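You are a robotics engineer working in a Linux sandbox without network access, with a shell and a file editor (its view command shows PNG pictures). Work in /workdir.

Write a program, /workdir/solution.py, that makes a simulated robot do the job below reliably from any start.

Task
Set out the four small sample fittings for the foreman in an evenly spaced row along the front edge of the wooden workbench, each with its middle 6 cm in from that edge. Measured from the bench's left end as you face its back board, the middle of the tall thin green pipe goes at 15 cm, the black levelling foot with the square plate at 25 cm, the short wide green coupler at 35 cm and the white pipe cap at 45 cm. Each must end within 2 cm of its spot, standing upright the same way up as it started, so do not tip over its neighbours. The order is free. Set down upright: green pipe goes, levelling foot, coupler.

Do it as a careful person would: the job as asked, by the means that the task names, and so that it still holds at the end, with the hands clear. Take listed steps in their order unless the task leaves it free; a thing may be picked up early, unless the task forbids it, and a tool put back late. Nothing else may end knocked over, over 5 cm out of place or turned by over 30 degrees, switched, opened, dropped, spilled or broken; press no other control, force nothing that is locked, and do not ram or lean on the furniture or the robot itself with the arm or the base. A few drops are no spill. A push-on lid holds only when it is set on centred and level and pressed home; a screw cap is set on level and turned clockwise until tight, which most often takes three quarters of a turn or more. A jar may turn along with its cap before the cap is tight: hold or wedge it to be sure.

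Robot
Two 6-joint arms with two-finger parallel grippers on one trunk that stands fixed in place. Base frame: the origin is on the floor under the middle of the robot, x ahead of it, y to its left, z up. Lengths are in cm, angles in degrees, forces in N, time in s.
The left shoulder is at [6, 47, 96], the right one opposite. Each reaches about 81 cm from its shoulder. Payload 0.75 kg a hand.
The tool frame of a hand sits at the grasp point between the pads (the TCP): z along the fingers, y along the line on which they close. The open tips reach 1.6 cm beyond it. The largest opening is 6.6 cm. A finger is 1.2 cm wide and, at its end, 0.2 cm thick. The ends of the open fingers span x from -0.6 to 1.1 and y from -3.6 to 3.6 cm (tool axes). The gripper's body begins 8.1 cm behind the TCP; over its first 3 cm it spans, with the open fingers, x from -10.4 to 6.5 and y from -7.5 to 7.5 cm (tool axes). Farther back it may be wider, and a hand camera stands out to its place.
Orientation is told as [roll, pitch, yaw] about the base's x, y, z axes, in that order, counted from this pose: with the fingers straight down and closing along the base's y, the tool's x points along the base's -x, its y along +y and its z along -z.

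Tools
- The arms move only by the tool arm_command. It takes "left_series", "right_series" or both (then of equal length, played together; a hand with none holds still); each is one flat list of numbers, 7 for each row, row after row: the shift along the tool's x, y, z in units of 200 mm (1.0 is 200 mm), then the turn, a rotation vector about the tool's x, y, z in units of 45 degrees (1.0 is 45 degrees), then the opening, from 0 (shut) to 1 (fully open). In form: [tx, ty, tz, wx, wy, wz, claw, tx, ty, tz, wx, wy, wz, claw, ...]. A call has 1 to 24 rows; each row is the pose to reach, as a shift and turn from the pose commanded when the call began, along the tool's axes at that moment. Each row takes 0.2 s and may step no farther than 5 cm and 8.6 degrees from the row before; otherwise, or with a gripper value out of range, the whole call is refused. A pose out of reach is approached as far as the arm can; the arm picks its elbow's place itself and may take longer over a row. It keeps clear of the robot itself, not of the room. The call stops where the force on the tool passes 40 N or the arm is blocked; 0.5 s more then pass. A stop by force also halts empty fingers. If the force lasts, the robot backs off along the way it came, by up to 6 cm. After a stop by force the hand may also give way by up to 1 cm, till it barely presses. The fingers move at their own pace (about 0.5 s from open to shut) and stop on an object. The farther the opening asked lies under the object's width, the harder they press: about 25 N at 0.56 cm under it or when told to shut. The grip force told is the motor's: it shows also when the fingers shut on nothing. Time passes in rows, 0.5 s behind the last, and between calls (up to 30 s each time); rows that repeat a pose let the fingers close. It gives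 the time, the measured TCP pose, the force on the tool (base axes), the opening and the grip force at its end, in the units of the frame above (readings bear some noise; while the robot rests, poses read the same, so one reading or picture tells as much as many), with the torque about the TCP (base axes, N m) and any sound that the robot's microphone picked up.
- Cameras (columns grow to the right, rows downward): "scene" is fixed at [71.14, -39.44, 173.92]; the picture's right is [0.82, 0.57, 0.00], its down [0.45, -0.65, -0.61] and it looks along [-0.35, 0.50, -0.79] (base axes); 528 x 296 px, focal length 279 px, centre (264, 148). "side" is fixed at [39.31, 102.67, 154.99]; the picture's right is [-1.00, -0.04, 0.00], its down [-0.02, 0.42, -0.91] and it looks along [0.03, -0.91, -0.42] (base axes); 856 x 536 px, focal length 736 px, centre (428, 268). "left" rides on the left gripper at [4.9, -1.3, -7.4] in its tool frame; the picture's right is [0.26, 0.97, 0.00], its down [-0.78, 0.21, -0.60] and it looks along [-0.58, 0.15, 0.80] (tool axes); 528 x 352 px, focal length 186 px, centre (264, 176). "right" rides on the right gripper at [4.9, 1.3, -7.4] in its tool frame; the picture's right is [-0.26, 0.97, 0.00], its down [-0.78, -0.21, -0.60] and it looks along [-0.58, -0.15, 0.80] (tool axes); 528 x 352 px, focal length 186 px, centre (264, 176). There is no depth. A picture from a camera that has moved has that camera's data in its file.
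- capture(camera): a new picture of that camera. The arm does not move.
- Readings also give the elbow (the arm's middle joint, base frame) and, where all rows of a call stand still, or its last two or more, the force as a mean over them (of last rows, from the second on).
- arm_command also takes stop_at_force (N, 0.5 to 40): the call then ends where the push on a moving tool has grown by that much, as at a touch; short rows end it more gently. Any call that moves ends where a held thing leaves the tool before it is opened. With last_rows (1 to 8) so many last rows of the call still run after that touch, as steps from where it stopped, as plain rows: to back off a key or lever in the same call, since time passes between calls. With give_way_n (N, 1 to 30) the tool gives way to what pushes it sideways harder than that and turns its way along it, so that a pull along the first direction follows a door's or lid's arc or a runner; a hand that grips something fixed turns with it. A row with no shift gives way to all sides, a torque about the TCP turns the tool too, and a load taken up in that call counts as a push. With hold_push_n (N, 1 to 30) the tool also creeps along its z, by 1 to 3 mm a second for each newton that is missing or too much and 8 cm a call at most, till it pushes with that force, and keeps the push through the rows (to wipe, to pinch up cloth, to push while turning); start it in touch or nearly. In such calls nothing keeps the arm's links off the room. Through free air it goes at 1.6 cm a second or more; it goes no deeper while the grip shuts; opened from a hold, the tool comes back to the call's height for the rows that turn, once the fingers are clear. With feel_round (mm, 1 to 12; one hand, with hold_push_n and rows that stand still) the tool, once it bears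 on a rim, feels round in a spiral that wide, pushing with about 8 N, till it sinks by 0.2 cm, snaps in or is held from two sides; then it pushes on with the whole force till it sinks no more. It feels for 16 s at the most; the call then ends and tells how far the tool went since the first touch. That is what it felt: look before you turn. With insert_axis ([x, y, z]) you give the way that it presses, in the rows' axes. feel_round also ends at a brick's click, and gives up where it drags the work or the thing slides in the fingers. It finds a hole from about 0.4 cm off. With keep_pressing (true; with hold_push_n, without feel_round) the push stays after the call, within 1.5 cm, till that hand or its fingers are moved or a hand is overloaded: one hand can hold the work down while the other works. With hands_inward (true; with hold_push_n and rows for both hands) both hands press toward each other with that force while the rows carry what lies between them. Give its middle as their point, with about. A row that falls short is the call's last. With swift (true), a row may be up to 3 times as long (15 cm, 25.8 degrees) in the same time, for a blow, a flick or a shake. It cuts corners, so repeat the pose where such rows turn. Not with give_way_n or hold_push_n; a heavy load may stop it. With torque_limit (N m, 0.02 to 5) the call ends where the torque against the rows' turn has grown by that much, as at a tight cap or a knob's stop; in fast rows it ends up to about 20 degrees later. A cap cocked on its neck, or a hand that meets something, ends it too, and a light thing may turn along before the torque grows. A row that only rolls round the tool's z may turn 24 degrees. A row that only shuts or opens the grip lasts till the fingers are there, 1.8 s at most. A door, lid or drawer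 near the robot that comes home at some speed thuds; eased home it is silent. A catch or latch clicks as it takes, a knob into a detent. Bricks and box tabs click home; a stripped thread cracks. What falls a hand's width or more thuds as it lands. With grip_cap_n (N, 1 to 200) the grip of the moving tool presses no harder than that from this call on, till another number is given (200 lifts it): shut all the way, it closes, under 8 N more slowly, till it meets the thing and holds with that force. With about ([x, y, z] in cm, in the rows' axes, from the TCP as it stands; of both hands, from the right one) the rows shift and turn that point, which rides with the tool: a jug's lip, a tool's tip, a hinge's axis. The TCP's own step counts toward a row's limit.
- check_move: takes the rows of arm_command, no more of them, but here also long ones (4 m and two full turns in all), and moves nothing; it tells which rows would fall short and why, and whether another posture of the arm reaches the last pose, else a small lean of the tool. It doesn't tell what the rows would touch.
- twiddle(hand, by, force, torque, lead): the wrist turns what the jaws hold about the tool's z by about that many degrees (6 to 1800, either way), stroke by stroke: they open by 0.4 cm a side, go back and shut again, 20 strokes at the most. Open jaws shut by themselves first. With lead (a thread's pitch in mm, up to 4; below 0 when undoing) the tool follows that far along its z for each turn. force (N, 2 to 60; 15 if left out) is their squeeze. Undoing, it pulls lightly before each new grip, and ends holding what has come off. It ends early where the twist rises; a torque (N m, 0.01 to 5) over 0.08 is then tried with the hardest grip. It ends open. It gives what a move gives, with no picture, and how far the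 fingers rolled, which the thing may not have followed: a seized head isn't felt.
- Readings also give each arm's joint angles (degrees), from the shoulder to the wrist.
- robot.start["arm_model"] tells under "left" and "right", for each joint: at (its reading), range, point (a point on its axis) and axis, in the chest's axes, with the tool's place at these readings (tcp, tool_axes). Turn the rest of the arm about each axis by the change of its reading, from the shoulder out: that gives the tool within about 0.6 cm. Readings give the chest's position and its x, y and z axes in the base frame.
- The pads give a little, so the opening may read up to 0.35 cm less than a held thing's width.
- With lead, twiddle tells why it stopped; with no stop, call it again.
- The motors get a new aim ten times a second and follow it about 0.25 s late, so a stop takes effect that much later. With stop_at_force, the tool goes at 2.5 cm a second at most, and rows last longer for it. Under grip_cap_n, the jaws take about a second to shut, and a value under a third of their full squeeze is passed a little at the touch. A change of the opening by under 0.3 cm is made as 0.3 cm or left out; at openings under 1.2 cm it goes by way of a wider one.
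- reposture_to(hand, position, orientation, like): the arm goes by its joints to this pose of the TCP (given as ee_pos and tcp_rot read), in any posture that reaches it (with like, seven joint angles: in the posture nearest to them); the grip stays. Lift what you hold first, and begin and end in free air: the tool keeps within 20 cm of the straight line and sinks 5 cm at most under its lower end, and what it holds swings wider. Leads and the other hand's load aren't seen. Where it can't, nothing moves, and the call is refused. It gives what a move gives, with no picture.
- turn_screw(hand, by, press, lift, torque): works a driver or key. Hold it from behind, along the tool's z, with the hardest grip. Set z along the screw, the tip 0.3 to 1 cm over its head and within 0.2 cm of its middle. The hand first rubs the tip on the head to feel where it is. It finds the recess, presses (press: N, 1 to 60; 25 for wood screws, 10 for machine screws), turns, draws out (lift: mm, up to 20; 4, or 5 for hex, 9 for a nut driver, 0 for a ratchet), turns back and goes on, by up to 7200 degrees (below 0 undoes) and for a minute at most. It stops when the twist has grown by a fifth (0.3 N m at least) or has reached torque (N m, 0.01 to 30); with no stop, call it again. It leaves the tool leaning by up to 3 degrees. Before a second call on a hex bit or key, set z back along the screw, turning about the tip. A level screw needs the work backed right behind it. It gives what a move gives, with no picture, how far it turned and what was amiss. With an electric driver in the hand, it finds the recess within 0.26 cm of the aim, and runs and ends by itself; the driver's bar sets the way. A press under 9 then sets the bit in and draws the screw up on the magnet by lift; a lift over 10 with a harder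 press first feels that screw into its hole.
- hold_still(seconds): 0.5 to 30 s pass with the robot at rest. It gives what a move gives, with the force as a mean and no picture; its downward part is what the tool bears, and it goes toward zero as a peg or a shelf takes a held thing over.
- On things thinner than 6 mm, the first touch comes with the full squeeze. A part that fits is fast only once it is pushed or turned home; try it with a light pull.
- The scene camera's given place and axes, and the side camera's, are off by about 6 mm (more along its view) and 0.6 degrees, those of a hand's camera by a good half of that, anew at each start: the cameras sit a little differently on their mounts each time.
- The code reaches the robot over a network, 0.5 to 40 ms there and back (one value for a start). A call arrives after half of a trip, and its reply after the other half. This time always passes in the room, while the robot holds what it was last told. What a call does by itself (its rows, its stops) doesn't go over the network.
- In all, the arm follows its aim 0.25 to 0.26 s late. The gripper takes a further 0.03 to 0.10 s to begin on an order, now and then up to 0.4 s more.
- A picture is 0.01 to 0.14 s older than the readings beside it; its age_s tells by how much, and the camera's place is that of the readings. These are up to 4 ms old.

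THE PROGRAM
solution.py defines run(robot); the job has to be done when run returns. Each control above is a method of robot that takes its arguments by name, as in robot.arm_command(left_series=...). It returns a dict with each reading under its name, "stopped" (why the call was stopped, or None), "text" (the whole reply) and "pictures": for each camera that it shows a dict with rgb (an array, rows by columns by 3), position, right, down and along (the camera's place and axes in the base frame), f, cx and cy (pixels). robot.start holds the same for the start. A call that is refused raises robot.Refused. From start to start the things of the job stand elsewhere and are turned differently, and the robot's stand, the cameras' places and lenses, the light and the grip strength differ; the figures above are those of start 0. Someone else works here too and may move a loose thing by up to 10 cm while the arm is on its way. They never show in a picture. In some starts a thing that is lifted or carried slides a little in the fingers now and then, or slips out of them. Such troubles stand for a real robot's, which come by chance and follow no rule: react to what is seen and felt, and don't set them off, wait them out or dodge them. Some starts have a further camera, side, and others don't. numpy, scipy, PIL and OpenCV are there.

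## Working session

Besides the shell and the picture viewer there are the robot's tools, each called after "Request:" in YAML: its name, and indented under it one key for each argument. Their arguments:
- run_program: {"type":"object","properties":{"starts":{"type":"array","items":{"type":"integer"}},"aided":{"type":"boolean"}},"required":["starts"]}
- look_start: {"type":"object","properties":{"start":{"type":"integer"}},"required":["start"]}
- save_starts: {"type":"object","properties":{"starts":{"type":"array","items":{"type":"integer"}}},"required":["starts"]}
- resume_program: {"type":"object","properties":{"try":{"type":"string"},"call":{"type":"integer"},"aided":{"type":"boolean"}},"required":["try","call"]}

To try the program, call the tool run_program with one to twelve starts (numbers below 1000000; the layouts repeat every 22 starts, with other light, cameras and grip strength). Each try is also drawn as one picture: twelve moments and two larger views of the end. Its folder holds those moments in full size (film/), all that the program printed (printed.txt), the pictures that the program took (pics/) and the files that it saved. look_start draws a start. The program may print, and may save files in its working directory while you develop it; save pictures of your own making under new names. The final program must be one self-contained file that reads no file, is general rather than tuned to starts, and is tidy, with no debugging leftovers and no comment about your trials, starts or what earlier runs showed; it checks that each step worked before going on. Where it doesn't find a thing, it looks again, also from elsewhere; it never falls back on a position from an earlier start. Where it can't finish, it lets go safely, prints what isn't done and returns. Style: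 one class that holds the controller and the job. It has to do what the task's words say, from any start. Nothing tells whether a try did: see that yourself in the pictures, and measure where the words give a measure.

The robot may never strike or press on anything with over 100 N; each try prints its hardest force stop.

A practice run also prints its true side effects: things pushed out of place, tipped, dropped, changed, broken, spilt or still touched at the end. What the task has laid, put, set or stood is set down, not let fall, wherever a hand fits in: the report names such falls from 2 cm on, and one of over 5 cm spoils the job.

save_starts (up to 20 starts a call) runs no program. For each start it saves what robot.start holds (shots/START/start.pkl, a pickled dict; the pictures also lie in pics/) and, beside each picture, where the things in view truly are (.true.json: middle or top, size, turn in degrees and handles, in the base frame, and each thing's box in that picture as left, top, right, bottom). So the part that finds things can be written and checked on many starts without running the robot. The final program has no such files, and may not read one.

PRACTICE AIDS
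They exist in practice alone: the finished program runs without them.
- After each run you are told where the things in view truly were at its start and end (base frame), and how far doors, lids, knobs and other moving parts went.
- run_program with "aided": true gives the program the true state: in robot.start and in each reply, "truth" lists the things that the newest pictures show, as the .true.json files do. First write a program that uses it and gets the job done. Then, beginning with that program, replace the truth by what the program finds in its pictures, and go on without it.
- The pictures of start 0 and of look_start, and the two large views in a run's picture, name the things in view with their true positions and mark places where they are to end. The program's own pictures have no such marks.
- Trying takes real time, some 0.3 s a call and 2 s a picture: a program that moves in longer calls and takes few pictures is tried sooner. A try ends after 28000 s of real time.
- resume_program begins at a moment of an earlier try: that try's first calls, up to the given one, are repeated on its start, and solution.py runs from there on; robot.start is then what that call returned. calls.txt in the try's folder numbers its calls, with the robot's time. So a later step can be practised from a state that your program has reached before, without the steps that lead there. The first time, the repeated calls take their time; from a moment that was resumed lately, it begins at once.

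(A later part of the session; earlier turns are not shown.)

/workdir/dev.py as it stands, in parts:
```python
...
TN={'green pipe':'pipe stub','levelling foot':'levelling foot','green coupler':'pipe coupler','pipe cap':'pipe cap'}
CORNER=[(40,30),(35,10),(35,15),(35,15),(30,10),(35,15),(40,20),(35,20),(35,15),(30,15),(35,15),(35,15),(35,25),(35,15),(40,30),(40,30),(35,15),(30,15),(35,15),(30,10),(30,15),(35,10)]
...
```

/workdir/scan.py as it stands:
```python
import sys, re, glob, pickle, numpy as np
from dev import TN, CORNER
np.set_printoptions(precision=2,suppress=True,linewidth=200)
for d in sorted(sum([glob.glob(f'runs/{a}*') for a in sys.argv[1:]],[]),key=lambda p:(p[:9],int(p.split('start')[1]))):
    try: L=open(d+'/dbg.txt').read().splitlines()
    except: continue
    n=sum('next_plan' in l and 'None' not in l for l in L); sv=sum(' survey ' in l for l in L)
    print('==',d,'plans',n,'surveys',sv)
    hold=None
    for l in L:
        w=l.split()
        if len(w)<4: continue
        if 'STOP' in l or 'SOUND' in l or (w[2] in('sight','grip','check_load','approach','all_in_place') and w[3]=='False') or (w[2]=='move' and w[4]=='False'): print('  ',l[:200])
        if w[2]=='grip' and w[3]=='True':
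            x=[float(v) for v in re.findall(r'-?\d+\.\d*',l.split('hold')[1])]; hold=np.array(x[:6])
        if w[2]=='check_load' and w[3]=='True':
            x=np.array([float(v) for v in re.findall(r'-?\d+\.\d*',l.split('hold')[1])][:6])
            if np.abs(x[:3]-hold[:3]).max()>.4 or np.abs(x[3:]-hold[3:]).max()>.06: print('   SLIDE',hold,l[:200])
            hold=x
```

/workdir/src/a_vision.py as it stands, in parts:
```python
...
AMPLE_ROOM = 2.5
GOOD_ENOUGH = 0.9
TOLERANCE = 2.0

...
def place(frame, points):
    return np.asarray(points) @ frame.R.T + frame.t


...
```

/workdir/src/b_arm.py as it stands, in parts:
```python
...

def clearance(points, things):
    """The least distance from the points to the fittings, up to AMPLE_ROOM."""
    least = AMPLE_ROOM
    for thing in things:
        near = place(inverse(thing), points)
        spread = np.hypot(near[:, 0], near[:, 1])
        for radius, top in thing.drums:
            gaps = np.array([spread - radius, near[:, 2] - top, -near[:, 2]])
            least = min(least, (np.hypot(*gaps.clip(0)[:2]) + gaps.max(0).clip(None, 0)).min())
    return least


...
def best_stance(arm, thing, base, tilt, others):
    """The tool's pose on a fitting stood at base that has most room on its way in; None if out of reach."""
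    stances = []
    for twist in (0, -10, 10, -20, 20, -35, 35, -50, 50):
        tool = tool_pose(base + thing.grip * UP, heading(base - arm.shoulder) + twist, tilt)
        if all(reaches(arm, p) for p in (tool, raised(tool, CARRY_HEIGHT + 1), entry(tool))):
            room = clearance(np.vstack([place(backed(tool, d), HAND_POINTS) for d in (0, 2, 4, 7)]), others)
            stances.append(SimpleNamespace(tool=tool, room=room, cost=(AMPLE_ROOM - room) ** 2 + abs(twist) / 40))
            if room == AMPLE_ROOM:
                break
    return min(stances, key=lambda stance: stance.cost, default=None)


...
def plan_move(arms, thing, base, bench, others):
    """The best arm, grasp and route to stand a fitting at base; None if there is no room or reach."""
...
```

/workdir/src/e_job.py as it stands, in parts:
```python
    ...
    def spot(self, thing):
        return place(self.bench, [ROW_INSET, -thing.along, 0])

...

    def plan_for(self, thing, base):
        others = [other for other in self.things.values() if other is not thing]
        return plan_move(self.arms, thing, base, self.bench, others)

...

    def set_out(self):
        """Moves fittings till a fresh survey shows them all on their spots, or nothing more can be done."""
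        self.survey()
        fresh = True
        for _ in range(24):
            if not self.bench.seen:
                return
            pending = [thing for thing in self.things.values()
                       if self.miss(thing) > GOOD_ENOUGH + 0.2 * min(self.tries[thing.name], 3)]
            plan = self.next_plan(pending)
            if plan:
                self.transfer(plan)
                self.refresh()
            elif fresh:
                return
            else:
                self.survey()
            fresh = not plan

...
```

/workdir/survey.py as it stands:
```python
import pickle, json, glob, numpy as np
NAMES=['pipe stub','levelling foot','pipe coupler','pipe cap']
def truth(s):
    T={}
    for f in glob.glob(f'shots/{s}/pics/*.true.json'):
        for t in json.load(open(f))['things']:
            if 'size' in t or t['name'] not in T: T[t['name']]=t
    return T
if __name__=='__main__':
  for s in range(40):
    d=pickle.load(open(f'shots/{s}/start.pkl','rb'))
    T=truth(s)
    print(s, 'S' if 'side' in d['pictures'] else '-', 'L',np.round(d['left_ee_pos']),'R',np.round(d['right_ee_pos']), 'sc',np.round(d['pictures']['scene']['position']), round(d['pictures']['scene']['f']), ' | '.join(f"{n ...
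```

```bash
cd /workdir && python3 - <<'E'
from dev import *
from survey import truth
for s in range(22):
    T={**truth(s+22),**truth(s)}; C=CORNER[s]
    print(s,C,' '.join(f"{n[-4:]} {np.round(np.array(T[k]['centre'][:2])-C,0)}" for n,k in TN.items()))
E
python3 tplan.py | grep -n "^12\|^9 \|PARK\|STUCK"
```

```text
0 (40, 30) pipe [ 23. -12.] foot [  8. -33.] pler [ 19. -49.]  cap [  8. -42.]
1 (35, 10) pipe [ 9. -6.] foot [ 11. -27.] pler [ 26. -50.]  cap [ 22. -34.]
2 (35, 15) pipe [  8. -12.] foot [  9. -30.] pler [ 18. -55.]  cap [ 21. -44.]
3 (35, 15) pipe [  5. -17.] foot [ 19. -28.] pler [ 13. -53.]  cap [ 19. -40.]
4 (30, 10) pipe [  4. -11.] foot [ 19. -22.] pler [ 10. -43.]  cap [ 18. -39.]
5 (35, 15) pipe [24. -8.] foot [ 11. -23.] pler [ 16. -52.]  cap [ 17. -43.]
6 (40, 20) pipe [ 16. -10.] foot [ 14. -26.] pler [  4. -49.]  cap [ 15. -45.]
7 (35, 20) pipe [ 15. -11.] foot [ 18. -24.] pler [ 12. -52.]  cap [ 22. -35.]
8 (35, 15) pipe [11. -9.] foot [ 10. -32.] pler [ 28. -48.]  cap [ 20. -46.]
9 (30, 15) pipe [ 14. -15.] foot [ 22. -22.] pler [  9. -49.]  cap [ 15. -38.]
10 (35, 15) pipe [26. -9.] foot [ 18. -14.] pler [ 14. -42.]  cap [ 21. -35.]
11 (35, 15) pipe [ 12. -17.] foot [ 19. -22.] pler [ 16. -46.]  cap [ 18. -32.]
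12 (35, 25) pipe [25. -8.] foot [ 20. -34.] pler [ 12. -48.]  cap [ 10. -41.]
13 (35, 15) pipe [21. -4.] foot [ 23. -23.] pler [ 19. -53.]  cap [ 13. -38.]
14 (40, 30) pipe [ 22. -16.] foot [  9. -30.] pler [ 12. -56.]  cap [ 15. -38.]
15 (40, 30) pipe [ 11. -22.] foot [ 10. -33.] pler [ 12. -56.]  cap [ 17. -44.]
16 (35, 15) pipe [22. -6.] foot [ 22. -23.] pler [ 25. -49.]  cap [ 20. -38.]
17 (30, 15) pipe [10. -9.] foot [  9. -32.] pler [  6. -48.]  cap [ 23. -43.]
18 (35, 15) pipe [25. -4.] foot [ 15. -26.] pler [ 10. -54.]  cap [ 17. -39.]
19 (30, 10) pipe [  7. -25.] foot [ 14. -32.] pler [ 15. -54.]  cap [ 11. -42.]
20 (30, 15) pipe [ 8. -6.] foot [ 18. -28.] pler [ 17. -54.]  cap [ 20. -38.]
21 (35, 10) pipe [22. -2.] foot [ 12. -24.] pler [ 24. -49.]  cap [ 14. -36.]
10:9  | pipe l t30 y0,0 c0.0 n2 h2 | foot r t30 y0,0 c0.0 n2 h2 | pler r t30 y0,0 c0.0 n3 h2 |  cap r t30 y50,0 c1.3 n3 h2 0.1s
13:12  | pipe l t30 y0,0 c0.0 n2 h2 | foot r t30 y0,0 c0.0 n2 h2 | pler r t25 y35,50 c9.2 n2 h6 |  cap r t30 y50,-0 c1.2 n2 h2 0.6s
```

```bash
cd /workdir && python3 - <<'E'
p='/workdir/src/e_job.py'; s=open(p).read()
old=s[s.index('    def plan_for(self'):s.index('    def set_out(self):')]
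new='''    def plan_for(self, thing, base, pending):
        """A move of a fitting to base, the dearer the more it hems in those still to be taken; or None."""
        others = [other for other in self.things.values() if other is not thing]
        plan = plan_move(self.arms, thing, base, self.bench, others)
        if plan:
            gaps = np.array([np.linalg.norm(other.t - base) - other.radius - thing.radius
                             for other in pending if other is not thing])
            plan.cost += 2 * np.sum((AMPLE_ROOM - gaps).clip(0) ** 2)
        return plan

    def make_room(self, thing, pending):
        """A move of a fitting to a lay-by near its spot and clear of the others' spots; or None."""
        lay_bys = place(self.bench, [[x, -y, 0] for x in (7, 14, 18) for y in range(6, 58, 4)])
        taken = [self.spot(other) for other in self.things.values() if other is not thing] + [thing.t]
        free = [base for base in lay_bys if np.linalg.norm(taken - base, axis=1).min() > 8]
        nearest = sorted(free, key=lambda base: np.linalg.norm(base - self.spot(thing)))[:12]
        plan = cheapest(self.plan_for(thing, base, pending) for base in nearest)
        if plan:
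            plan.cost += DETOUR_COST * (1 + self.tries[thing.name])
        return plan

    def next_plan(self, pending):
        """The easiest move of a fitting to its spot or, where all of those are tight, to a lay-by."""
        direct = cheapest(self.plan_for(thing, self.spot(thing), pending) for thing in pending
                          if self.tries[thing.name] < MOST_TRIES)
        if direct and direct.cost < DETOUR_COST:
            return direct
        return cheapest([direct] + [self.make_room(thing, pending) for thing in pending
                                    if self.tries[thing.name] < MOST_TRIES - 2])

'''
s=s.replace(old,new)
open(p,'w').write(s)
p='/workdir/src/a_vision.py'; s=open(p).read()
s=s.replace('GOOD_ENOUGH = 0.9\n','DETOUR_COST = 4.0\nMOST_TRIES = 7\nGOOD_ENOUGH = 0.9\n')
open(p,'w').write(s)
p='/workdir/src/b_arm.py'; s=open(p).read()
s=s.replace('''def clearance(points, things):''','''def cheapest(options):
    return min(filter(None, options), key=lambda option: option.cost, default=None)


def clearance(points, things):''')
s=s.replace('return min(stances, key=lambda stance: stance.cost, default=None)','return cheapest(stances)')
open(p,'w').write(s)
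E
./build.sh; python3 tplan.py | grep -n "^12\|^9 \|PARK\|STUCK"; time python3 tplan.py 8 2>&1 | cut -c1-260 | tail -40
```

```text
10:9  | pipe l t30 y0,0 c0.0 n2 h2 | foot r t30 y0,0 c0.0 n2 h2 | pler r t30 y0,0 c0.0 n3 h2 |  cap r t30 y50,0 c1.3 n3 h2 0.4s
13:12  | pipe l t30 y0,0 c0.0 n2 h2 | foot r t30 y0,0 c0.0 n2 h2 |  cap r t30 y-50,-35 c2.5 n3 h2 | pler r t25 y-50,0 c2.6 n3 h2 0.8s
19  |  cap r t30 y-0,0 c0.0 n2 h2 | pipe r t30 y-20,0 c0.5 n2 h2 | foot r t30 y0,0 c0.0 n2 h2 | pler r t25 y0,20 c3.4 n3 h2 0.5s
9  | pipe l t30 y0,0 c0.0 n2 h2 | foot r t30 y0,0 c0.0 n2 h2 | pler r t30 y0,0 c4.0 n2 h2 PARK |  cap r t30 y0,0 c0.0 n2 h2 | pler r t25 y0,10 c0.7 n2 h2 1.6s
18  | pipe l t30 y0,0 c0.0 n2 h2 | foot r t30 y0,0 c0.0 n2 h2 |  cap r t30 y0,-10 c0.4 n2 h2 | pler r t30 y20,0 c4.8 n3 h2 PARK | pler r t25 y0,10 c1.1 n2 h2 1.8s
19  |  cap r t30 y-0,0 c0.0 n2 h2 | pipe r t30 y-20,0 c0.5 n2 h2 | foot r t30 y0,0 c0.0 n2 h2 | pler r t25 y0,20 c3.3 n3 h2 0.8s
12  | pipe l t30 y0,0 c0.0 n2 h2 | foot r t30 y0,0 c0.0 n2 h2 | pler r t30 y-0,10 c4.7 n3 h2 PARK |  cap r t30 y0,-0 c0.0 n2 h2 | pler r t25 y10,0 c1.3 n3 h2 3.1s
12  | pipe l t30 y0,0 c0.0 n2 h2 | foot r t30 y0,0 c0.0 n2 h2 | pler r t30 y0,10 c4.8 n3 h2 PARK |  cap r t30 y0,-0 c0.0 n2 h2 | pler r t25 y10,0 c1.3 n3 h2 2.5s
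15  | pipe l t30 y0,0 c0.0 n2 h2 |  cap r t30 y0,0 c0.0 n2 h2 | foot r t35 y0,0 c0.3 n2 h2 | pler r t30 y0,0 c4.0 n2 h2 PARK | pler r t30 y0,0 c1.6 n2 h2 1.8s
9  | pipe l t30 y0,0 c0.0 n2 h2 | foot r t30 y0,0 c0.0 n2 h2 | pler r t30 y0,0 c0.1 n2 h2 |  cap r t25 y0,0 c3.1 n3 h2 0.5s
real	1m13.297s
user	1m12.205s
sys	0m0.197s
```

Request:
run_program:
  starts: [1100,1101,1102,1103,1104,1105,1106,1107,1108,1109,1110,1111]

```text
start 1100: the program ran to its end; ended at 254 s after 181 calls; force stops 0; side effects: none; picture: runs/011_start1100/film.png
truly, at the start (base frame, cm): pipe stub middle [63.4, 17.6, 94.5], turned -90.0 degrees; levelling foot middle [48.4, -2.9, 93.7], turned -127.0 degrees; pipe coupler middle [59.0, -19.0, 92.1], turned 10.0 degrees; pipe cap middle [48.1, -12.4, 91.8], turned 57.0 degrees; drill driver chuck middle [71.9, -29.0, 111.7], turned to -0.0 degrees (shut 0.0, open 360.0)
truly, at the end (base frame, cm): pipe stub middle [46.3, 14.7, 94.5], turned -99.0 degrees; levelling foot middle [46.2, 5.3, 93.7], turned -121.0 degrees; pipe coupler middle [46.2, -5.1, 92.1], turned 37.0 degrees; pipe cap middle [46.3, -14.8, 91.8], turned 46.0 degrees
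truly, parts that move: drill driver chuck turns from 0 (shut) to 360 (open) degrees: -0 at the start, -0 to -0 on the way, -0 at the end; laser distance meter clear button slides from 0 (shut) to 4 (open) mm: -0 at the start, -0 to -0 on the way, -0 at the end; laser distance meter measure button slides from 0 (shut) to 4 (open) mm: -0 at the start, -0 to -0 on the way, -0 at the end; moisture meter power button slides from 0 (shut) to 4 (open) mm: -0 at the start, -0 to -0 on the way, -0 at the end; drill driver trigger slides from 0 (shut) to 8 (open) mm: -0 at the start, -0 to -0 on the way, -0 at the end; drill driver battery latch turns from 0 (shut) to 50 (open) degrees: 0 at the start, 0 to 0 on the way, 0 at the end; left screw slides from 0 (shut) to 31 (open) mm: 0 at the start, 0 to 0 on the way, 0 at the end; spare battery latch turns from 0 (shut) to 50 (open) degrees: -0 at the start, -0 to -0 on the way, -0 at the end
Done: the green pipe is 0.4 cm from its spot.
Done: the levelling foot is 0.3 cm from its spot.
Done: the green coupler is 0.2 cm from its spot.
Done: the pipe cap is 0.3 cm from its spot.

start 1101: the program ran to its end; ended at 243 s after 170 calls; force stops 0; side effects: none; picture: runs/011_start1101/film.png
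truly, at the start (base frame, cm): pipe stub middle [44.3, 3.9, 94.5], turned -151.0 degrees; levelling foot middle [45.6, -17.4, 93.7], turned 132.0 degrees; pipe coupler middle [61.2, -40.2, 92.1], turned -54.0 degrees; pipe cap middle [56.5, -23.9, 91.8], turned -19.0 degrees; drill driver chuck middle [66.9, -49.0, 111.7], turned to -0.0 degrees (shut 0.0, open 360.0); drill driver trigger middle [72.4, -47.0, 106.6], slid to -0.0 (shut 0.0, open 0.8); drill driver battery latch middle [69.1, -48.1, 93.8], turned to 0.0 degrees (shut 0.0, open 50.0); moisture meter power button middle [67.2, -26.3, 93.5], slid to -0.0 (shut 0.0, open 0.4); drill driver middle [75.8, -45.7, 104.9], turned 110.0 degrees; moisture meter middle [69.6, -25.9, 91.5], turned -80.0 degrees; battery pack middle [75.0, -46.0, 92.6], turned 110.0 degrees; laser distance meter clear button middle [66.2, -13.6, 93.3], slid to -0.0 (shut 0.0, open 0.4); laser distance meter measure button middle [69.2, -13.9, 93.3], slid to -0.0 (shut 0.0, open 0.4)
truly, at the end (base frame, cm): pipe stub middle [41.1, -5.3, 94.5], turned -158.0 degrees; levelling foot middle [41.3, -14.8, 93.7], turned 138.0 degrees; pipe coupler middle [41.2, -24.8, 92.1], turned -11.0 degrees; pipe cap middle [40.9, -34.5, 91.8], turned -25.0 degrees
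truly, parts that move: drill driver chuck turns from 0 (shut) to 360 (open) degrees: -0 at the start, -0 to -0 on the way, -0 at the end; drill driver trigger slides from 0 (shut) to 8 (open) mm: -0 at the start, -0 to -0 on the way, -0 at the end; drill driver battery latch turns from 0 (shut) to 50 (open) degrees: 0 at the start, 0 to 0 on the way, 0 at the end; moisture meter power button slides from 0 (shut) to 4 (open) mm: -0 at the start, -0 to -0 on the way, -0 at the end; laser distance meter clear button slides from 0 (shut) to 4 (open) mm: -0 at the start, -0 to -0 on the way, -0 at the end; laser distance meter measure button slides from 0 (shut) to 4 (open) mm: -0 at the start, -0 to -0 on the way, -0 at the end; laser level switch turns from 0 (shut) to 50 (open) degrees: -0 at the start, -0 to -0 on the way, -0 at the end; spare battery latch turns from 0 (shut) to 50 (open) degrees: -0 at the start, -0 to -0 on the way, -0 at the end
Done: the green pipe is 0.3 cm from its spot.
Done: the levelling foot is 0.3 cm from its spot.
Done: the green coupler is 0.2 cm from its spot.
Done: the pipe cap is 0.2 cm from its spot.

start 1102: the program ran to its end; ended at 236 s after 169 calls; force stops 0; side effects: none; picture: runs/011_start1102/film.png
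truly, at the start (base frame, cm): pipe stub middle [43.1, 3.0, 94.5], turned -23.0 degrees; levelling foot middle [44.0, -15.3, 93.7], turned 133.0 degrees; pipe coupler middle [52.6, -40.0, 92.1], turned -107.0 degrees; pipe cap middle [55.6, -29.5, 91.8], turned -14.0 degrees; drill driver chuck middle [66.9, -44.0, 111.7], turned to -0.0 degrees (shut 0.0, open 360.0); moisture meter power button middle [67.2, -21.3, 93.5], slid to -0.0 (shut 0.0, open 0.4); drill driver trigger middle [72.4, -42.0, 106.6], slid to -0.0 (shut 0.0, open 0.8); drill driver battery latch middle [69.1, -43.1, 93.8], turned to 0.0 degrees (shut 0.0, open 50.0); moisture meter middle [69.6, -20.9, 91.5], turned -80.0 degrees; drill driver direction switch middle [74.4, -41.9, 108.5], slid to 0.0 (shut 0.0, open 1.2); drill driver middle [75.8, -40.7, 104.9], turned 110.0 degrees; laser distance meter clear button middle [66.2, -8.6, 93.3], slid to -0.0 (shut 0.0, open 0.4); laser distance meter measure button middle [69.2, -8.9, 93.3], slid to -0.0 (shut 0.0, open 0.4); battery pack middle [75.0, -41.0, 92.6], turned 110.0 degrees
truly, at the end (base frame, cm): pipe stub middle [41.4, -0.3, 94.5], turned -27.0 degrees; levelling foot middle [41.1, -9.5, 93.7], turned 140.0 degrees; pipe coupler middle [41.1, -19.5, 92.1], turned -77.0 degrees; pipe cap middle [41.3, -29.6, 91.8], turned -7.0 degrees
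truly, parts that move: drill driver chuck turns from 0 (shut) to 360 (open) degrees: -0 at the start, -0 to -0 on the way, -0 at the end; moisture meter power button slides from 0 (shut) to 4 (open) mm: -0 at the start, -0 to -0 on the way, -0 at the end; drill driver trigger slides from 0 (shut) to 8 (open) mm: -0 at the start, -0 to -0 on the way, -0 at the end; drill driver battery latch turns from 0 (shut) to 50 (open) degrees: 0 at the start, 0 to 0 on the way, 0 at the end; drill driver direction switch slides from 0 (shut) to 12 (open) mm: 0 at the start, 0 to 0 on the way, 0 at the end; laser distance meter clear button slides from 0 (shut) to 4 (open) mm: -0 at the start, -0 to -0 on the way, -0 at the end; laser distance meter measure button slides from 0 (shut) to 4 (open) mm: -0 at the start, -0 to -0 on the way, -0 at the end; spare battery latch turns from 0 (shut) to 50 (open) degrees: -0 at the start, -0 to -0 on the way, -0 at the end
Done: the green pipe is 0.6 cm from its spot.
Done: the levelling foot is 0.4 cm from its spot.
Done: the green coupler is 0.3 cm from its spot.
Done: the pipe cap is 0.4 cm from its spot.

start 1103: the program ran to its end; ended at 255 s after 171 calls; force stops 0; side effects: none; picture: runs/011_start1103/film.png
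truly, at the start (base frame, cm): pipe stub middle [40.0, -1.9, 94.5], turned -2.0 degrees; levelling foot middle [53.8, -13.4, 93.7], turned 44.0 degrees; pipe coupler middle [47.8, -37.9, 92.1], turned -144.0 degrees; pipe cap middle [53.7, -25.1, 91.8], turned -90.0 degrees; laser distance meter clear button middle [66.2, -8.6, 93.3], slid to -0.0 (shut 0.0, open 0.4); laser distance meter measure button middle [69.2, -8.9, 93.3], slid to -0.0 (shut 0.0, open 0.4); moisture meter power button middle [67.2, -21.3, 93.5], slid to -0.0 (shut 0.0, open 0.4)
truly, at the end (base frame, cm): pipe stub middle [41.3, -0.2, 94.5], turned -9.0 degrees; levelling foot middle [40.9, -9.5, 93.7], turned 56.0 degrees; pipe coupler middle [40.9, -20.0, 92.1], turned -89.0 degrees; pipe cap middle [41.1, -29.8, 91.8], turned -89.0 degrees
truly, parts that move: laser distance meter clear button slides from 0 (shut) to 4 (open) mm: -0 at the start, -0 to -0 on the way, -0 at the end; laser distance meter measure button slides from 0 (shut) to 4 (open) mm: -0 at the start, -0 to -0 on the way, -0 at the end; moisture meter power button slides from 0 (shut) to 4 (open) mm: -0 at the start, -0 to -0 on the way, -0 at the end; laser level switch turns from 0 (shut) to 50 (open) degrees: -0 at the start, -0 to -0 on the way, -0 at the end; drill driver chuck turns from 0 (shut) to 360 (open) degrees: -0 at the start, -0 to -0 on the way, -0 at the end; drill driver trigger slides from 0 (shut) to 8 (open) mm: -0 at the start, -0 to -0 on the way, -0 at the end; drill driver direction switch slides from 0 (shut) to 12 (open) mm: 0 at the start, 0 to 0 on the way, 0 at the end; drill driver battery latch turns from 0 (shut) to 50 (open) degrees: 0 at the start, 0 to 0 on the way, 0 at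 the end
Done: the green pipe is 0.3 cm from its spot.
Done: the levelling foot is 0.5 cm from its spot.
Done: the green coupler is 0.1 cm from its spot.
Done: the pipe cap is 0.2 cm from its spot.

start 1104: the program ran to its end; ended at 236 s after 168 calls; force stops 0; side effects: none; picture: runs/011_start1104/film.png
truly, at the start (base frame, cm): pipe stub middle [34.3, -0.9, 94.5], turned 175.0 degrees; levelling foot middle [48.7, -12.3, 93.7], turned -54.0 degrees; pipe coupler middle [40.2, -33.4, 92.1], turned -12.0 degrees; pipe cap middle [48.3, -28.6, 91.8], turned 14.0 degrees; drill driver chuck middle [61.9, -49.0, 111.7], turned to -0.0 degrees (shut 0.0, open 360.0); moisture meter power button middle [62.2, -26.3, 93.5], slid to -0.0 (shut 0.0, open 0.4); drill driver trigger middle [67.4, -47.0, 106.6], slid to -0.0 (shut 0.0, open 0.8)
truly, at the end (base frame, cm): pipe stub middle [36.4, -5.4, 94.5], turned 177.0 degrees; levelling foot middle [36.3, -14.8, 93.7], turned -46.0 degrees; pipe coupler middle [36.2, -24.8, 92.1], turned 12.0 degrees; pipe cap middle [36.3, -34.8, 91.8], turned 12.0 degrees
truly, parts that move: drill driver chuck turns from 0 (shut) to 360 (open) degrees: -0 at the start, -0 to -0 on the way, -0 at the end; moisture meter power button slides from 0 (shut) to 4 (open) mm: -0 at the start, -0 to -0 on the way, -0 at the end; drill driver trigger slides from 0 (shut) to 8 (open) mm: -0 at the start, -0 to -0 on the way, -0 at the end; laser distance meter clear button slides from 0 (shut) to 4 (open) mm: -0 at the start, -0 to -0 on the way, -0 at the end; laser distance meter measure button slides from 0 (shut) to 4 (open) mm: -0 at the start, -0 to -0 on the way, -0 at the end; drill driver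 direction switch slides from 0 (shut) to 12 (open) mm: 0 at the start, 0 to 0 on the way, 0 at the end; drill driver battery latch turns from 0 (shut) to 50 (open) degrees: 0 at the start, 0 to 0 on the way, 0 at the end; left screw slides from 0 (shut) to 31 (open) mm: 0 at the start, 0 to 0 on the way, 0 at the end
Done: the green pipe is 0.6 cm from its spot.
Done: the levelling foot is 0.3 cm from its spot.
Done: the green coupler is 0.2 cm from its spot.
Done: the pipe cap is 0.3 cm from its spot.

start 1105: the program ran to its end; ended at 242 s after 171 calls; force stops 0; side effects: none; picture: runs/011_start1105/film.png
truly, at the start (base frame, cm): pipe stub middle [59.0, 7.5, 94.5], turned -27.0 degrees; framing bench top top [78.0, -105.0, 90.0], turned -90.0 degrees; levelling foot middle [45.7, -8.2, 93.7], turned 150.0 degrees; pipe coupler middle [50.5, -37.0, 92.1], turned 131.0 degrees; pipe cap middle [52.0, -28.4, 91.8], turned 64.0 degrees; drill driver chuck middle [66.9, -44.0, 111.7], turned to -0.0 degrees (shut 0.0, open 360.0); moisture meter power button middle [67.2, -21.3, 93.5], slid to -0.0 (shut 0.0, open 0.4)
truly, at the end (base frame, cm): pipe stub middle [41.2, -0.3, 94.5], turned -45.0 degrees; framing bench top top [78.0, -105.0, 90.0], turned -90.0 degrees; levelling foot middle [41.3, -9.7, 93.7], turned 153.0 degrees; pipe coupler middle [41.2, -18.9, 92.1], turned 149.0 degrees; pipe cap middle [41.1, -29.6, 91.8], turned 71.0 degrees
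truly, parts that move: drill driver chuck turns from 0 (shut) to 360 (open) degrees: -0 at the start, -0 to -0 on the way, -0 at the end; moisture meter power button slides from 0 (shut) to 4 (open) mm: -0 at the start, -0 to -0 on the way, -0 at the end; laser distance meter clear button slides from 0 (shut) to 4 (open) mm: -0 at the start, -0 to -0 on the way, -0 at the end; laser distance meter measure button slides from 0 (shut) to 4 (open) mm: -0 at the start, -0 to -0 on the way, -0 at the end; drill driver trigger slides from 0 (shut) to 8 (open) mm: -0 at the start, -0 to -0 on the way, -0 at the end; drill driver direction switch slides from 0 (shut) to 12 (open) mm: 0 at the start, 0 to 0 on the way, 0 at the end; drill driver battery latch turns from 0 (shut) to 50 (open) degrees: 0 at the start, 0 to 0 on the way, 0 at the end; laser level switch turns from 0 (shut) to 50 (open) degrees: -0 at the start, -0 to -0 on the way, -0 at the end
Done: the green pipe is 0.3 cm from its spot.
Done: the levelling foot is 0.4 cm from its spot.
Done: the green coupler is 1.1 cm from its spot.
Done: the pipe cap is 0.2 cm from its spot.

start 1106: the program ran to its end; ended at 238 s after 170 calls; force stops 0; side effects: none; picture: runs/011_start1106/film.png
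truly, at the start (base frame, cm): pipe stub middle [56.0, 10.4, 94.5], turned 135.0 degrees; levelling foot middle [53.7, -6.3, 93.7], turned 61.0 degrees; pipe coupler middle [44.3, -29.2, 92.1], turned -165.0 degrees; pipe cap middle [55.1, -25.1, 91.8], turned 151.0 degrees
truly, at the end (base frame, cm): pipe stub middle [46.4, 4.7, 94.5], turned 129.0 degrees; levelling foot middle [46.1, -4.8, 93.7], turned 68.0 degrees; pipe coupler middle [45.8, -14.8, 92.1], turned -163.0 degrees; pipe cap middle [46.2, -24.7, 91.8], turned 156.0 degrees
truly, parts that move: laser distance meter clear button slides from 0 (shut) to 4 (open) mm: -0 at the start, -0 to -0 on the way, -0 at the end; laser distance meter measure button slides from 0 (shut) to 4 (open) mm: -0 at the start, -0 to -0 on the way, -0 at the end; moisture meter power button slides from 0 (shut) to 4 (open) mm: -0 at the start, -0 to -0 on the way, -0 at the end; drill driver chuck turns from 0 (shut) to 360 (open) degrees: -0 at the start, -0 to -0 on the way, -0 at the end; drill driver trigger slides from 0 (shut) to 8 (open) mm: -0 at the start, -0 to -0 on the way, -0 at the end; drill driver direction switch slides from 0 (shut) to 12 (open) mm: 0 at the start, 0 to 0 on the way, 0 at the end; drill driver battery latch turns from 0 (shut) to 50 (open) degrees: 0 at the start, 0 to 0 on the way, 0 at the end; spare battery latch turns from 0 (shut) to 50 (open) degrees: -0 at the start, -0 to -0 on the way, -0 at the end
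Done: the green pipe is 0.5 cm from its spot.
Done: the levelling foot is 0.1 cm from its spot.
Done: the green coupler is 0.2 cm from its spot.
Done: the pipe cap is 0.3 cm from its spot.

start 1107: the program ran to its end; ended at 244 s after 170 calls; force stops 0; side effects: none; picture: runs/011_start1107/film.png
truly, at the start (base frame, cm): pipe stub middle [50.2, 9.3, 94.5], turned 171.0 degrees; levelling foot middle [52.5, -3.8, 93.7], turned -157.0 degrees; pipe coupler middle [46.8, -31.8, 92.1], turned -91.0 degrees; pipe cap middle [57.0, -14.8, 91.8], turned -44.0 degrees; moisture meter power button middle [67.2, -16.3, 93.5], slid to -0.0 (shut 0.0, open 0.4); drill driver chuck middle [66.9, -39.0, 111.7], turned to -0.0 degrees (shut 0.0, open 360.0); laser distance meter clear button middle [66.2, -3.6, 93.3], slid to -0.0 (shut 0.0, open 0.4); moisture meter middle [69.6, -15.9, 91.5], turned -80.0 degrees
truly, at the end (base frame, cm): pipe stub middle [41.4, 4.9, 94.5], turned 161.0 degrees; levelling foot middle [41.1, -4.6, 93.7], turned -149.0 degrees; pipe coupler middle [41.1, -14.9, 92.1], turned -69.0 degrees; pipe cap middle [41.0, -24.6, 91.8], turned -44.0 degrees
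truly, parts that move: moisture meter power button slides from 0 (shut) to 4 (open) mm: -0 at the start, -0 to -0 on the way, -0 at the end; drill driver chuck turns from 0 (shut) to 360 (open) degrees: -0 at the start, -0 to -0 on the way, -0 at the end; laser distance meter clear button slides from 0 (shut) to 4 (open) mm: -0 at the start, -0 to -0 on the way, -0 at the end; laser distance meter measure button slides from 0 (shut) to 4 (open) mm: -0 at the start, -0 to -0 on the way, -0 at the end; drill driver trigger slides from 0 (shut) to 8 (open) mm: -0 at the start, -0 to -0 on the way, -0 at the end; drill driver battery latch turns from 0 (shut) to 50 (open) degrees: 0 at the start, 0 to 0 on the way, 0 at the end; spare battery latch turns from 0 (shut) to 50 (open) degrees: -0 at the start, -0 to -0 on the way, -0 at the end; drill driver direction switch slides from 0 (shut) to 12 (open) mm: 0 at the start, 0 to 0 on the way, 0 at the end
Done: the green pipe is 0.4 cm from its spot.
Done: the levelling foot is 0.3 cm from its spot.
Done: the green coupler is 0.1 cm from its spot.
Done: the pipe cap is 0.2 cm from its spot.

start 1108: the program ran to its end; ended at 247 s after 173 calls; force stops 0; side effects: none; picture: runs/011_start1108/film.png
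truly, at the start (base frame, cm): pipe stub middle [45.7, 5.8, 94.5], turned -89.0 degrees; levelling foot middle [44.9, -17.1, 93.7], turned -70.0 degrees; pipe coupler middle [63.5, -32.9, 92.1], turned 147.0 degrees; pipe cap middle [54.6, -31.0, 91.8], turned 142.0 degrees; laser distance meter clear button middle [66.2, -8.6, 93.3], slid to -0.0 (shut 0.0, open 0.4)
truly, at the end (base frame, cm): pipe stub middle [41.2, -0.5, 94.5], turned -91.0 degrees; levelling foot middle [41.1, -9.5, 93.7], turned -60.0 degrees; pipe coupler middle [41.0, -19.7, 92.1], turned -169.0 degrees; pipe cap middle [41.6, -29.7, 91.8], turned 150.0 degrees
truly, parts that move: laser distance meter clear button slides from 0 (shut) to 4 (open) mm: -0 at the start, -0 to -0 on the way, -0 at the end; drill driver chuck turns from 0 (shut) to 360 (open) degrees: -0 at the start, -0 to -0 on the way, -0 at the end; left screw slides from 0 (shut) to 31 (open) mm: 0 at the start, 0 to 0 on the way, 0 at the end; laser distance meter measure button slides from 0 (shut) to 4 (open) mm: -0 at the start, -0 to -0 on the way, -0 at the end; laser level switch turns from 0 (shut) to 50 (open) degrees: -0 at the start, -0 to -0 on the way, -0 at the end; moisture meter power button slides from 0 (shut) to 4 (open) mm: -0 at the start, -0 to -0 on the way, -0 at the end; drill driver trigger slides from 0 (shut) to 8 (open) mm: -0 at the start, -0 to -0 on the way, -0 at the end; drill driver direction switch slides from 0 (shut) to 12 (open) mm: 0 at the start, 0 to 0 on the way, 0 at the end
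Done: the green pipe is 0.6 cm from its spot.
Done: the levelling foot is 0.4 cm from its spot.
Done: the green coupler is 0.1 cm from its spot.
Done: the pipe cap is 0.6 cm from its spot.

start 1109: the program ran to its end; ended at 237 s after 169 calls; force stops 0; side effects: none; picture: runs/011_start1109/film.png
truly, at the start (base frame, cm): pipe stub middle [43.8, -0.2, 94.5], turned -113.0 degrees; levelling foot middle [52.3, -6.6, 93.7], turned -120.0 degrees; pipe coupler middle [39.1, -34.1, 92.1], turned 161.0 degrees; pipe cap middle [44.7, -23.3, 91.8], turned 65.0 degrees; drill driver chuck middle [61.9, -44.0, 111.7], turned to -0.0 degrees (shut 0.0, open 360.0); moisture meter power button middle [62.2, -21.3, 93.5], slid to -0.0 (shut 0.0, open 0.4); moisture meter middle [64.6, -20.9, 91.5], turned -80.0 degrees; drill driver trigger middle [67.4, -42.0, 106.6], slid to -0.0 (shut 0.0, open 0.8); drill driver battery latch middle [64.1, -43.1, 93.8], turned to 0.0 degrees (shut 0.0, open 50.0); laser distance meter clear button middle [61.2, -8.6, 93.3], slid to -0.0 (shut 0.0, open 0.4); drill driver direction switch middle [69.5, -41.8, 108.5], slid to 0.0 (shut 0.0, open 1.2); drill driver middle [70.8, -40.7, 104.9], turned 110.0 degrees; laser distance meter measure button middle [64.2, -8.9, 93.3], slid to -0.0 (shut 0.0, open 0.4); laser distance meter middle [65.0, -9.0, 91.4], turned -96.0 degrees; battery pack middle [70.0, -41.0, 92.6], turned 110.0 degrees
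truly, at the end (base frame, cm): pipe stub middle [36.2, -0.2, 94.5], turned -118.0 degrees; levelling foot middle [36.0, -9.7, 93.7], turned -109.0 degrees; pipe coupler middle [36.2, -19.4, 92.1], turned -178.0 degrees; pipe cap middle [36.2, -29.2, 91.8], turned 28.0 degrees
truly, parts that move: drill driver chuck turns from 0 (shut) to 360 (open) degrees: -0 at the start, -0 to -0 on the way, -0 at the end; moisture meter power button slides from 0 (shut) to 4 (open) mm: -0 at the start, -0 to -0 on the way, -0 at the end; drill driver trigger slides from 0 (shut) to 8 (open) mm: -0 at the start, -0 to -0 on the way, -0 at the end; drill driver battery latch turns from 0 (shut) to 50 (open) degrees: 0 at the start, 0 to 0 on the way, 0 at the end; laser distance meter clear button slides from 0 (shut) to 4 (open) mm: -0 at the start, -0 to -0 on the way, -0 at the end; drill driver direction switch slides from 0 (shut) to 12 (open) mm: 0 at the start, 0 to 0 on the way, 0 at the end; laser distance meter measure button slides from 0 (shut) to 4 (open) mm: -0 at the start, -0 to -0 on the way, -0 at the end; left screw slides from 0 (shut) to 31 (open) mm: 0 at the start, 0 to 0 on the way, 0 at the end
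Done: the green pipe is 0.3 cm from its spot.
Done: the levelling foot is 0.3 cm from its spot.
Done: the green coupler is 0.6 cm from its spot.
Done: the pipe cap is 0.7 cm from its spot.

start 1110: the program ran to its end; ended at 247 s after 171 calls; force stops 0; side effects: none; picture: runs/011_start1110/film.png
truly, at the start (base frame, cm): pipe stub middle [60.5, 5.6, 94.5], turned 65.0 degrees; framing bench top top [78.0, -105.0, 90.0], turned -90.0 degrees; levelling foot middle [52.8, 1.4, 93.7], turned -101.0 degrees; pipe coupler middle [49.0, -27.4, 92.1], turned 3.0 degrees; pipe cap middle [55.7, -20.3, 91.8], turned 35.0 degrees; moisture meter power button middle [67.2, -21.3, 93.5], slid to -0.0 (shut 0.0, open 0.4); laser distance meter clear button middle [66.2, -8.6, 93.3], slid to -0.0 (shut 0.0, open 0.4); moisture meter middle [69.6, -20.9, 91.5], turned -80.0 degrees; laser distance meter measure button middle [69.2, -8.9, 93.3], slid to -0.0 (shut 0.0, open 0.4); drill driver chuck middle [66.9, -44.0, 111.7], turned to -0.0 degrees (shut 0.0, open 360.0)
truly, at the end (base frame, cm): pipe stub middle [41.1, -0.3, 94.5], turned 48.0 degrees; framing bench top top [78.0, -105.0, 90.0], turned -90.0 degrees; levelling foot middle [40.9, -10.1, 93.7], turned -116.0 degrees; pipe coupler middle [40.8, -19.8, 92.1], turned 16.0 degrees; pipe cap middle [41.2, -29.3, 91.8], turned 36.0 degrees
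truly, parts that move: moisture meter power button slides from 0 (shut) to 4 (open) mm: -0 at the start, -0 to -0 on the way, -0 at the end; laser distance meter clear button slides from 0 (shut) to 4 (open) mm: -0 at the start, -0 to -0 on the way, -0 at the end; laser distance meter measure button slides from 0 (shut) to 4 (open) mm: -0 at the start, -0 to -0 on the way, -0 at the end; drill driver chuck turns from 0 (shut) to 360 (open) degrees: -0 at the start, -0 to -0 on the way, -0 at the end; laser level switch turns from 0 (shut) to 50 (open) degrees: -0 at the start, -0 to -0 on the way, -0 at the end; drill driver trigger slides from 0 (shut) to 8 (open) mm: -0 at the start, -0 to -0 on the way, -0 at the end; drill driver direction switch slides from 0 (shut) to 12 (open) mm: 0 at the start, 0 to 0 on the way, 0 at the end; drill driver battery latch turns from 0 (shut) to 50 (open) degrees: 0 at the start, 0 to 0 on the way, 0 at the end
Done: the green pipe is 0.3 cm from its spot.
Done: the levelling foot is 0.2 cm from its spot.
Done: the green coupler is 0.2 cm from its spot.
Done: the pipe cap is 0.6 cm from its spot.

start 1111: the program ran to its end; ended at 245 s after 170 calls; force stops 0; side effects: none; picture: runs/011_start1111/film.png
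truly, at the start (base frame, cm): pipe stub middle [46.5, -2.4, 94.5], turned 24.0 degrees; framing bench top top [78.0, -105.0, 90.0], turned -90.0 degrees; levelling foot middle [53.6, -7.3, 93.7], turned -86.0 degrees; pipe coupler middle [51.4, -31.4, 92.1], turned -52.0 degrees; pipe cap middle [53.3, -16.8, 91.8], turned -45.0 degrees; drill driver chuck middle [66.9, -44.0, 111.7], turned to -0.0 degrees (shut 0.0, open 360.0); moisture meter power button middle [67.2, -21.3, 93.5], slid to -0.0 (shut 0.0, open 0.4); drill driver trigger middle [72.4, -42.0, 106.6], slid to -0.0 (shut 0.0, open 0.8)
truly, at the end (base frame, cm): pipe stub middle [41.0, -0.1, 94.5], turned 21.0 degrees; framing bench top top [78.0, -105.0, 90.0], turned -90.0 degrees; levelling foot middle [41.2, -9.5, 93.7], turned -80.0 degrees; pipe coupler middle [41.1, -19.5, 92.1], turned -32.0 degrees; pipe cap middle [41.1, -29.7, 91.8], turned -61.0 degrees
truly, parts that move: drill driver chuck turns from 0 (shut) to 360 (open) degrees: -0 at the start, -0 to -0 on the way, -0 at the end; moisture meter power button slides from 0 (shut) to 4 (open) mm: -0 at the start, -0 to -0 on the way, -0 at the end; drill driver trigger slides from 0 (shut) to 8 (open) mm: -0 at the start, -0 to -0 on the way, -0 at the end; laser distance meter clear button slides from 0 (shut) to 4 (open) mm: -0 at the start, -0 to -0 on the way, -0 at the end; laser distance meter measure button slides from 0 (shut) to 4 (open) mm: -0 at the start, -0 to -0 on the way, -0 at the end; drill driver direction switch slides from 0 (shut) to 12 (open) mm: 0 at the start, 0 to 0 on the way, 0 at the end; drill driver battery latch turns from 0 (shut) to 50 (open) degrees: 0 at the start, 0 to 0 on the way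, 0 at the end; spare battery latch turns from 0 (shut) to 50 (open) degrees: -0 at the start, -0 to -0 on the way, -0 at the end
Done: the green pipe is 0.1 cm from its spot.
Done: the levelling foot is 0.5 cm from its spot.
Done: the green coupler is 0.4 cm from its spot.
Done: the pipe cap is 0.2 cm from its spot.
```

```bash
cd /workdir && cp solution.py v/solution_011.py && python3 scan.py 011 && cat moved.py && python3 moved.py 011 | tail -20; grep -n "pler" runs/011_start1105/dbg.txt | cut -c1-230 | tail -22
```

```text
== runs/011_start1100 plans 4 surveys 2
== runs/011_start1101 plans 4 surveys 2
== runs/011_start1102 plans 4 surveys 2
== runs/011_start1103 plans 4 surveys 2
== runs/011_start1104 plans 4 surveys 2
== runs/011_start1105 plans 4 surveys 2
== runs/011_start1106 plans 4 surveys 2
== runs/011_start1107 plans 4 surveys 2
== runs/011_start1108 plans 4 surveys 2
== runs/011_start1109 plans 4 surveys 2
== runs/011_start1110 plans 4 surveys 2
== runs/011_start1111 plans 4 surveys 2
import sys, glob, pickle, numpy as np
for d in sorted(sum([glob.glob(f'runs/{a}*') for a in sys.argv[1:]],[]),key=lambda p:(p[:9],int(p.split('start')[1]))):
    st,L,M=pickle.load(open(d+'/log.pkl','rb')); last={}; rd=st; out=[]
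    for n,(nm,k,o) in enumerate([('s',{},st)]+L):
        if 'left_ee_pos' in o: rd=o
        for t in o.get('truth') or []:
            if 'centre' not in t: continue
            c=np.array(t['centre'])
            if t['name'] in last and np.linalg.norm(c-last[t['name']][0])>.5:
                dist=min(np.linalg.norm(np.array(rd[s+'_ee_pos'])-c) for s in('left','right'))
                if dist>9 or t['name'] not in('pipe stub','levelling foot','pipe coupler','pipe cap'): out.append((t['name'],last[t['name']][1],n,last[t['name']][0].tolist(),c.tolist(),round(dist)))
            last[t['name']]=c,n
    print(d,list(st['pictures']),out)
runs/011_start1100 ['scene', 'right', 'left', 'side'] []
runs/011_start1101 ['scene', 'right', 'left', 'side'] []
runs/011_start1102 ['scene', 'right', 'left', 'side'] []
runs/011_start1103 ['scene', 'right', 'left', 'side'] []
runs/011_start1104 ['scene', 'right', 'left', 'side'] []
runs/011_start1105 ['scene', 'right', 'left', 'side'] []
runs/011_start1106 ['scene', 'right', 'left', 'side'] []
runs/011_start1107 ['scene', 'right', 'left', 'side'] []
runs/011_start1108 ['scene', 'right', 'left', 'side'] []
runs/011_start1109 ['scene', 'right', 'left', 'side'] []
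runs/011_start1110 ['scene', 'right', 'left', 'side'] []
runs/011_start1111 ['scene', 'right', 'left', 'side'] []
42:54 82s refresh bench [34.99 14.7 ] True  foot [  6.25 -24.76]  cap [ 17.07 -43.6 ] pipe [24.07 -7.5 ] pler [ 15.56 -52.23]
45:58 89s all_in_place True [('foot', 1.0, 1.0), (' cap', 0.96, 2.0), ('pipe', 1.0, 2.0), ('pler', 0.92, 1.9)]
50:64 93s all_in_place True [('foot', 1.0, 1.16), (' cap', 0.93, 2.0), ('pipe', 0.99, 1.43), ('pler', 0.92, 1.9)]
73:89 127s all_in_place True [('foot', 1.0, 1.9), (' cap', 0.95, 2.0), ('pipe', 0.98, 2.0), ('pler', 0.92, 1.9)]
74:89 127s refresh bench [34.99 14.7 ] True  foot [  6.26 -24.76]  cap [ 17.07 -43.6 ] pipe [  6.19 -15.31] pler [ 15.56 -52.23]
75:89 127s next_plan green coupler right tilt 30 cost 0.3 stops [array([ 50.47, -37.55,  94.9 ]), array([ 44.92, -34.54,  94.9 ]), array([ 40.94, -20.31,  94.9 ])]
77:92 132s all_in_place True [('foot', 1.0, 1.88), (' cap', 0.96, 2.0), ('pipe', 0.97, 2.0), ('pler', 1.0, 1.9)]
78:93 132s sight True ('pler', 1.0, 1.0) shift [-0.75 -0.28  0.66] twist [ 5.  -4.   0.7] at [ 50.31 -37.51] true None
80:95 135s sight True ('pler', 0.99, 1.0) shift [-0.76 -0.31  0.59] twist [ 5.1 -3.8  0.7] at [ 50.22 -37.5 ] true None
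82:98 136s all_in_place True [('foot', 1.0, 1.88), (' cap', 0.95, 2.0), ('pipe', 0.98, 2.0), ('pler', 1.0, 1.62)]
83:99 136s sight True ('pler', 0.97, 1.0) shift [-0.73 -0.33  0.5 ] twist [ 4.9 -3.6  0.7] at [ 50.19 -37.49] true None
90:105 145s check_load True ('pler', 0.18, 0.71) w 3.16 hold [1.55 0.01 2.32] [-0.48  0.   -0.88] base [ 50.14 -37.54  91.78] true [None, None]
92:108 151s check_load True ('pler', 0.26, 0.72) w 3.16 hold [1.58 0.   2.55] [-0.53 -0.   -0.85] base [ 40.96 -20.5   92.11] true [None, None]
103:120 164s sight True ('pler', 0.99, 1.0) shift [-0.64  0.53  0.62] twist [ 3.  -4.1 -1.4] at [ 41.15 -19.34] true None
106:124 172s all_in_place True [('foot', 0.99, 1.88), (' cap', 0.96, 2.0), ('pipe', 0.99, 2.0), ('pler', 0.92, 1.71)]
107:124 172s refresh bench [34.99 14.7 ] True  foot [  6.26 -24.76]  cap [ 17.06 -43.6 ] pipe [  6.2  -15.31] pler [  6.23 -34.  ]
110:127 177s all_in_place True [('foot', 0.99, 1.88), (' cap', 0.96, 2.0), ('pipe', 0.99, 2.0), ('pler', 0.86, 1.71)]
115:133 181s all_in_place True [('foot', 0.99, 1.88), (' cap', 0.95, 1.76), ('pipe', 0.99, 2.0), ('pler', 0.82, 1.71)]
138:157 212s all_in_place True [('foot', 0.99, 1.88), (' cap', 0.91, 2.0), ('pipe', 0.99, 2.0), ('pler', 0.91, 1.71)]
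139:157 212s refresh bench [34.99 14.7 ] True  foot [  6.26 -24.76]  cap [  6.14 -44.85] pipe [  6.2  -15.31] pler [  6.25 -34.  ]
141:159 212s search bench [34.99 14.7 ] True   cap [  5.82 -45.04] pipe [  6.26 -15.33] foot [  6.13 -24.83] pler [  6.25 -34.06]
148:171 242s survey bench [34.92 14.53] True   cap [  6.14 -44.8 ] pipe [  6.21 -15.27] foot [  6.28 -24.75] pler [  6.26 -33.95]
```

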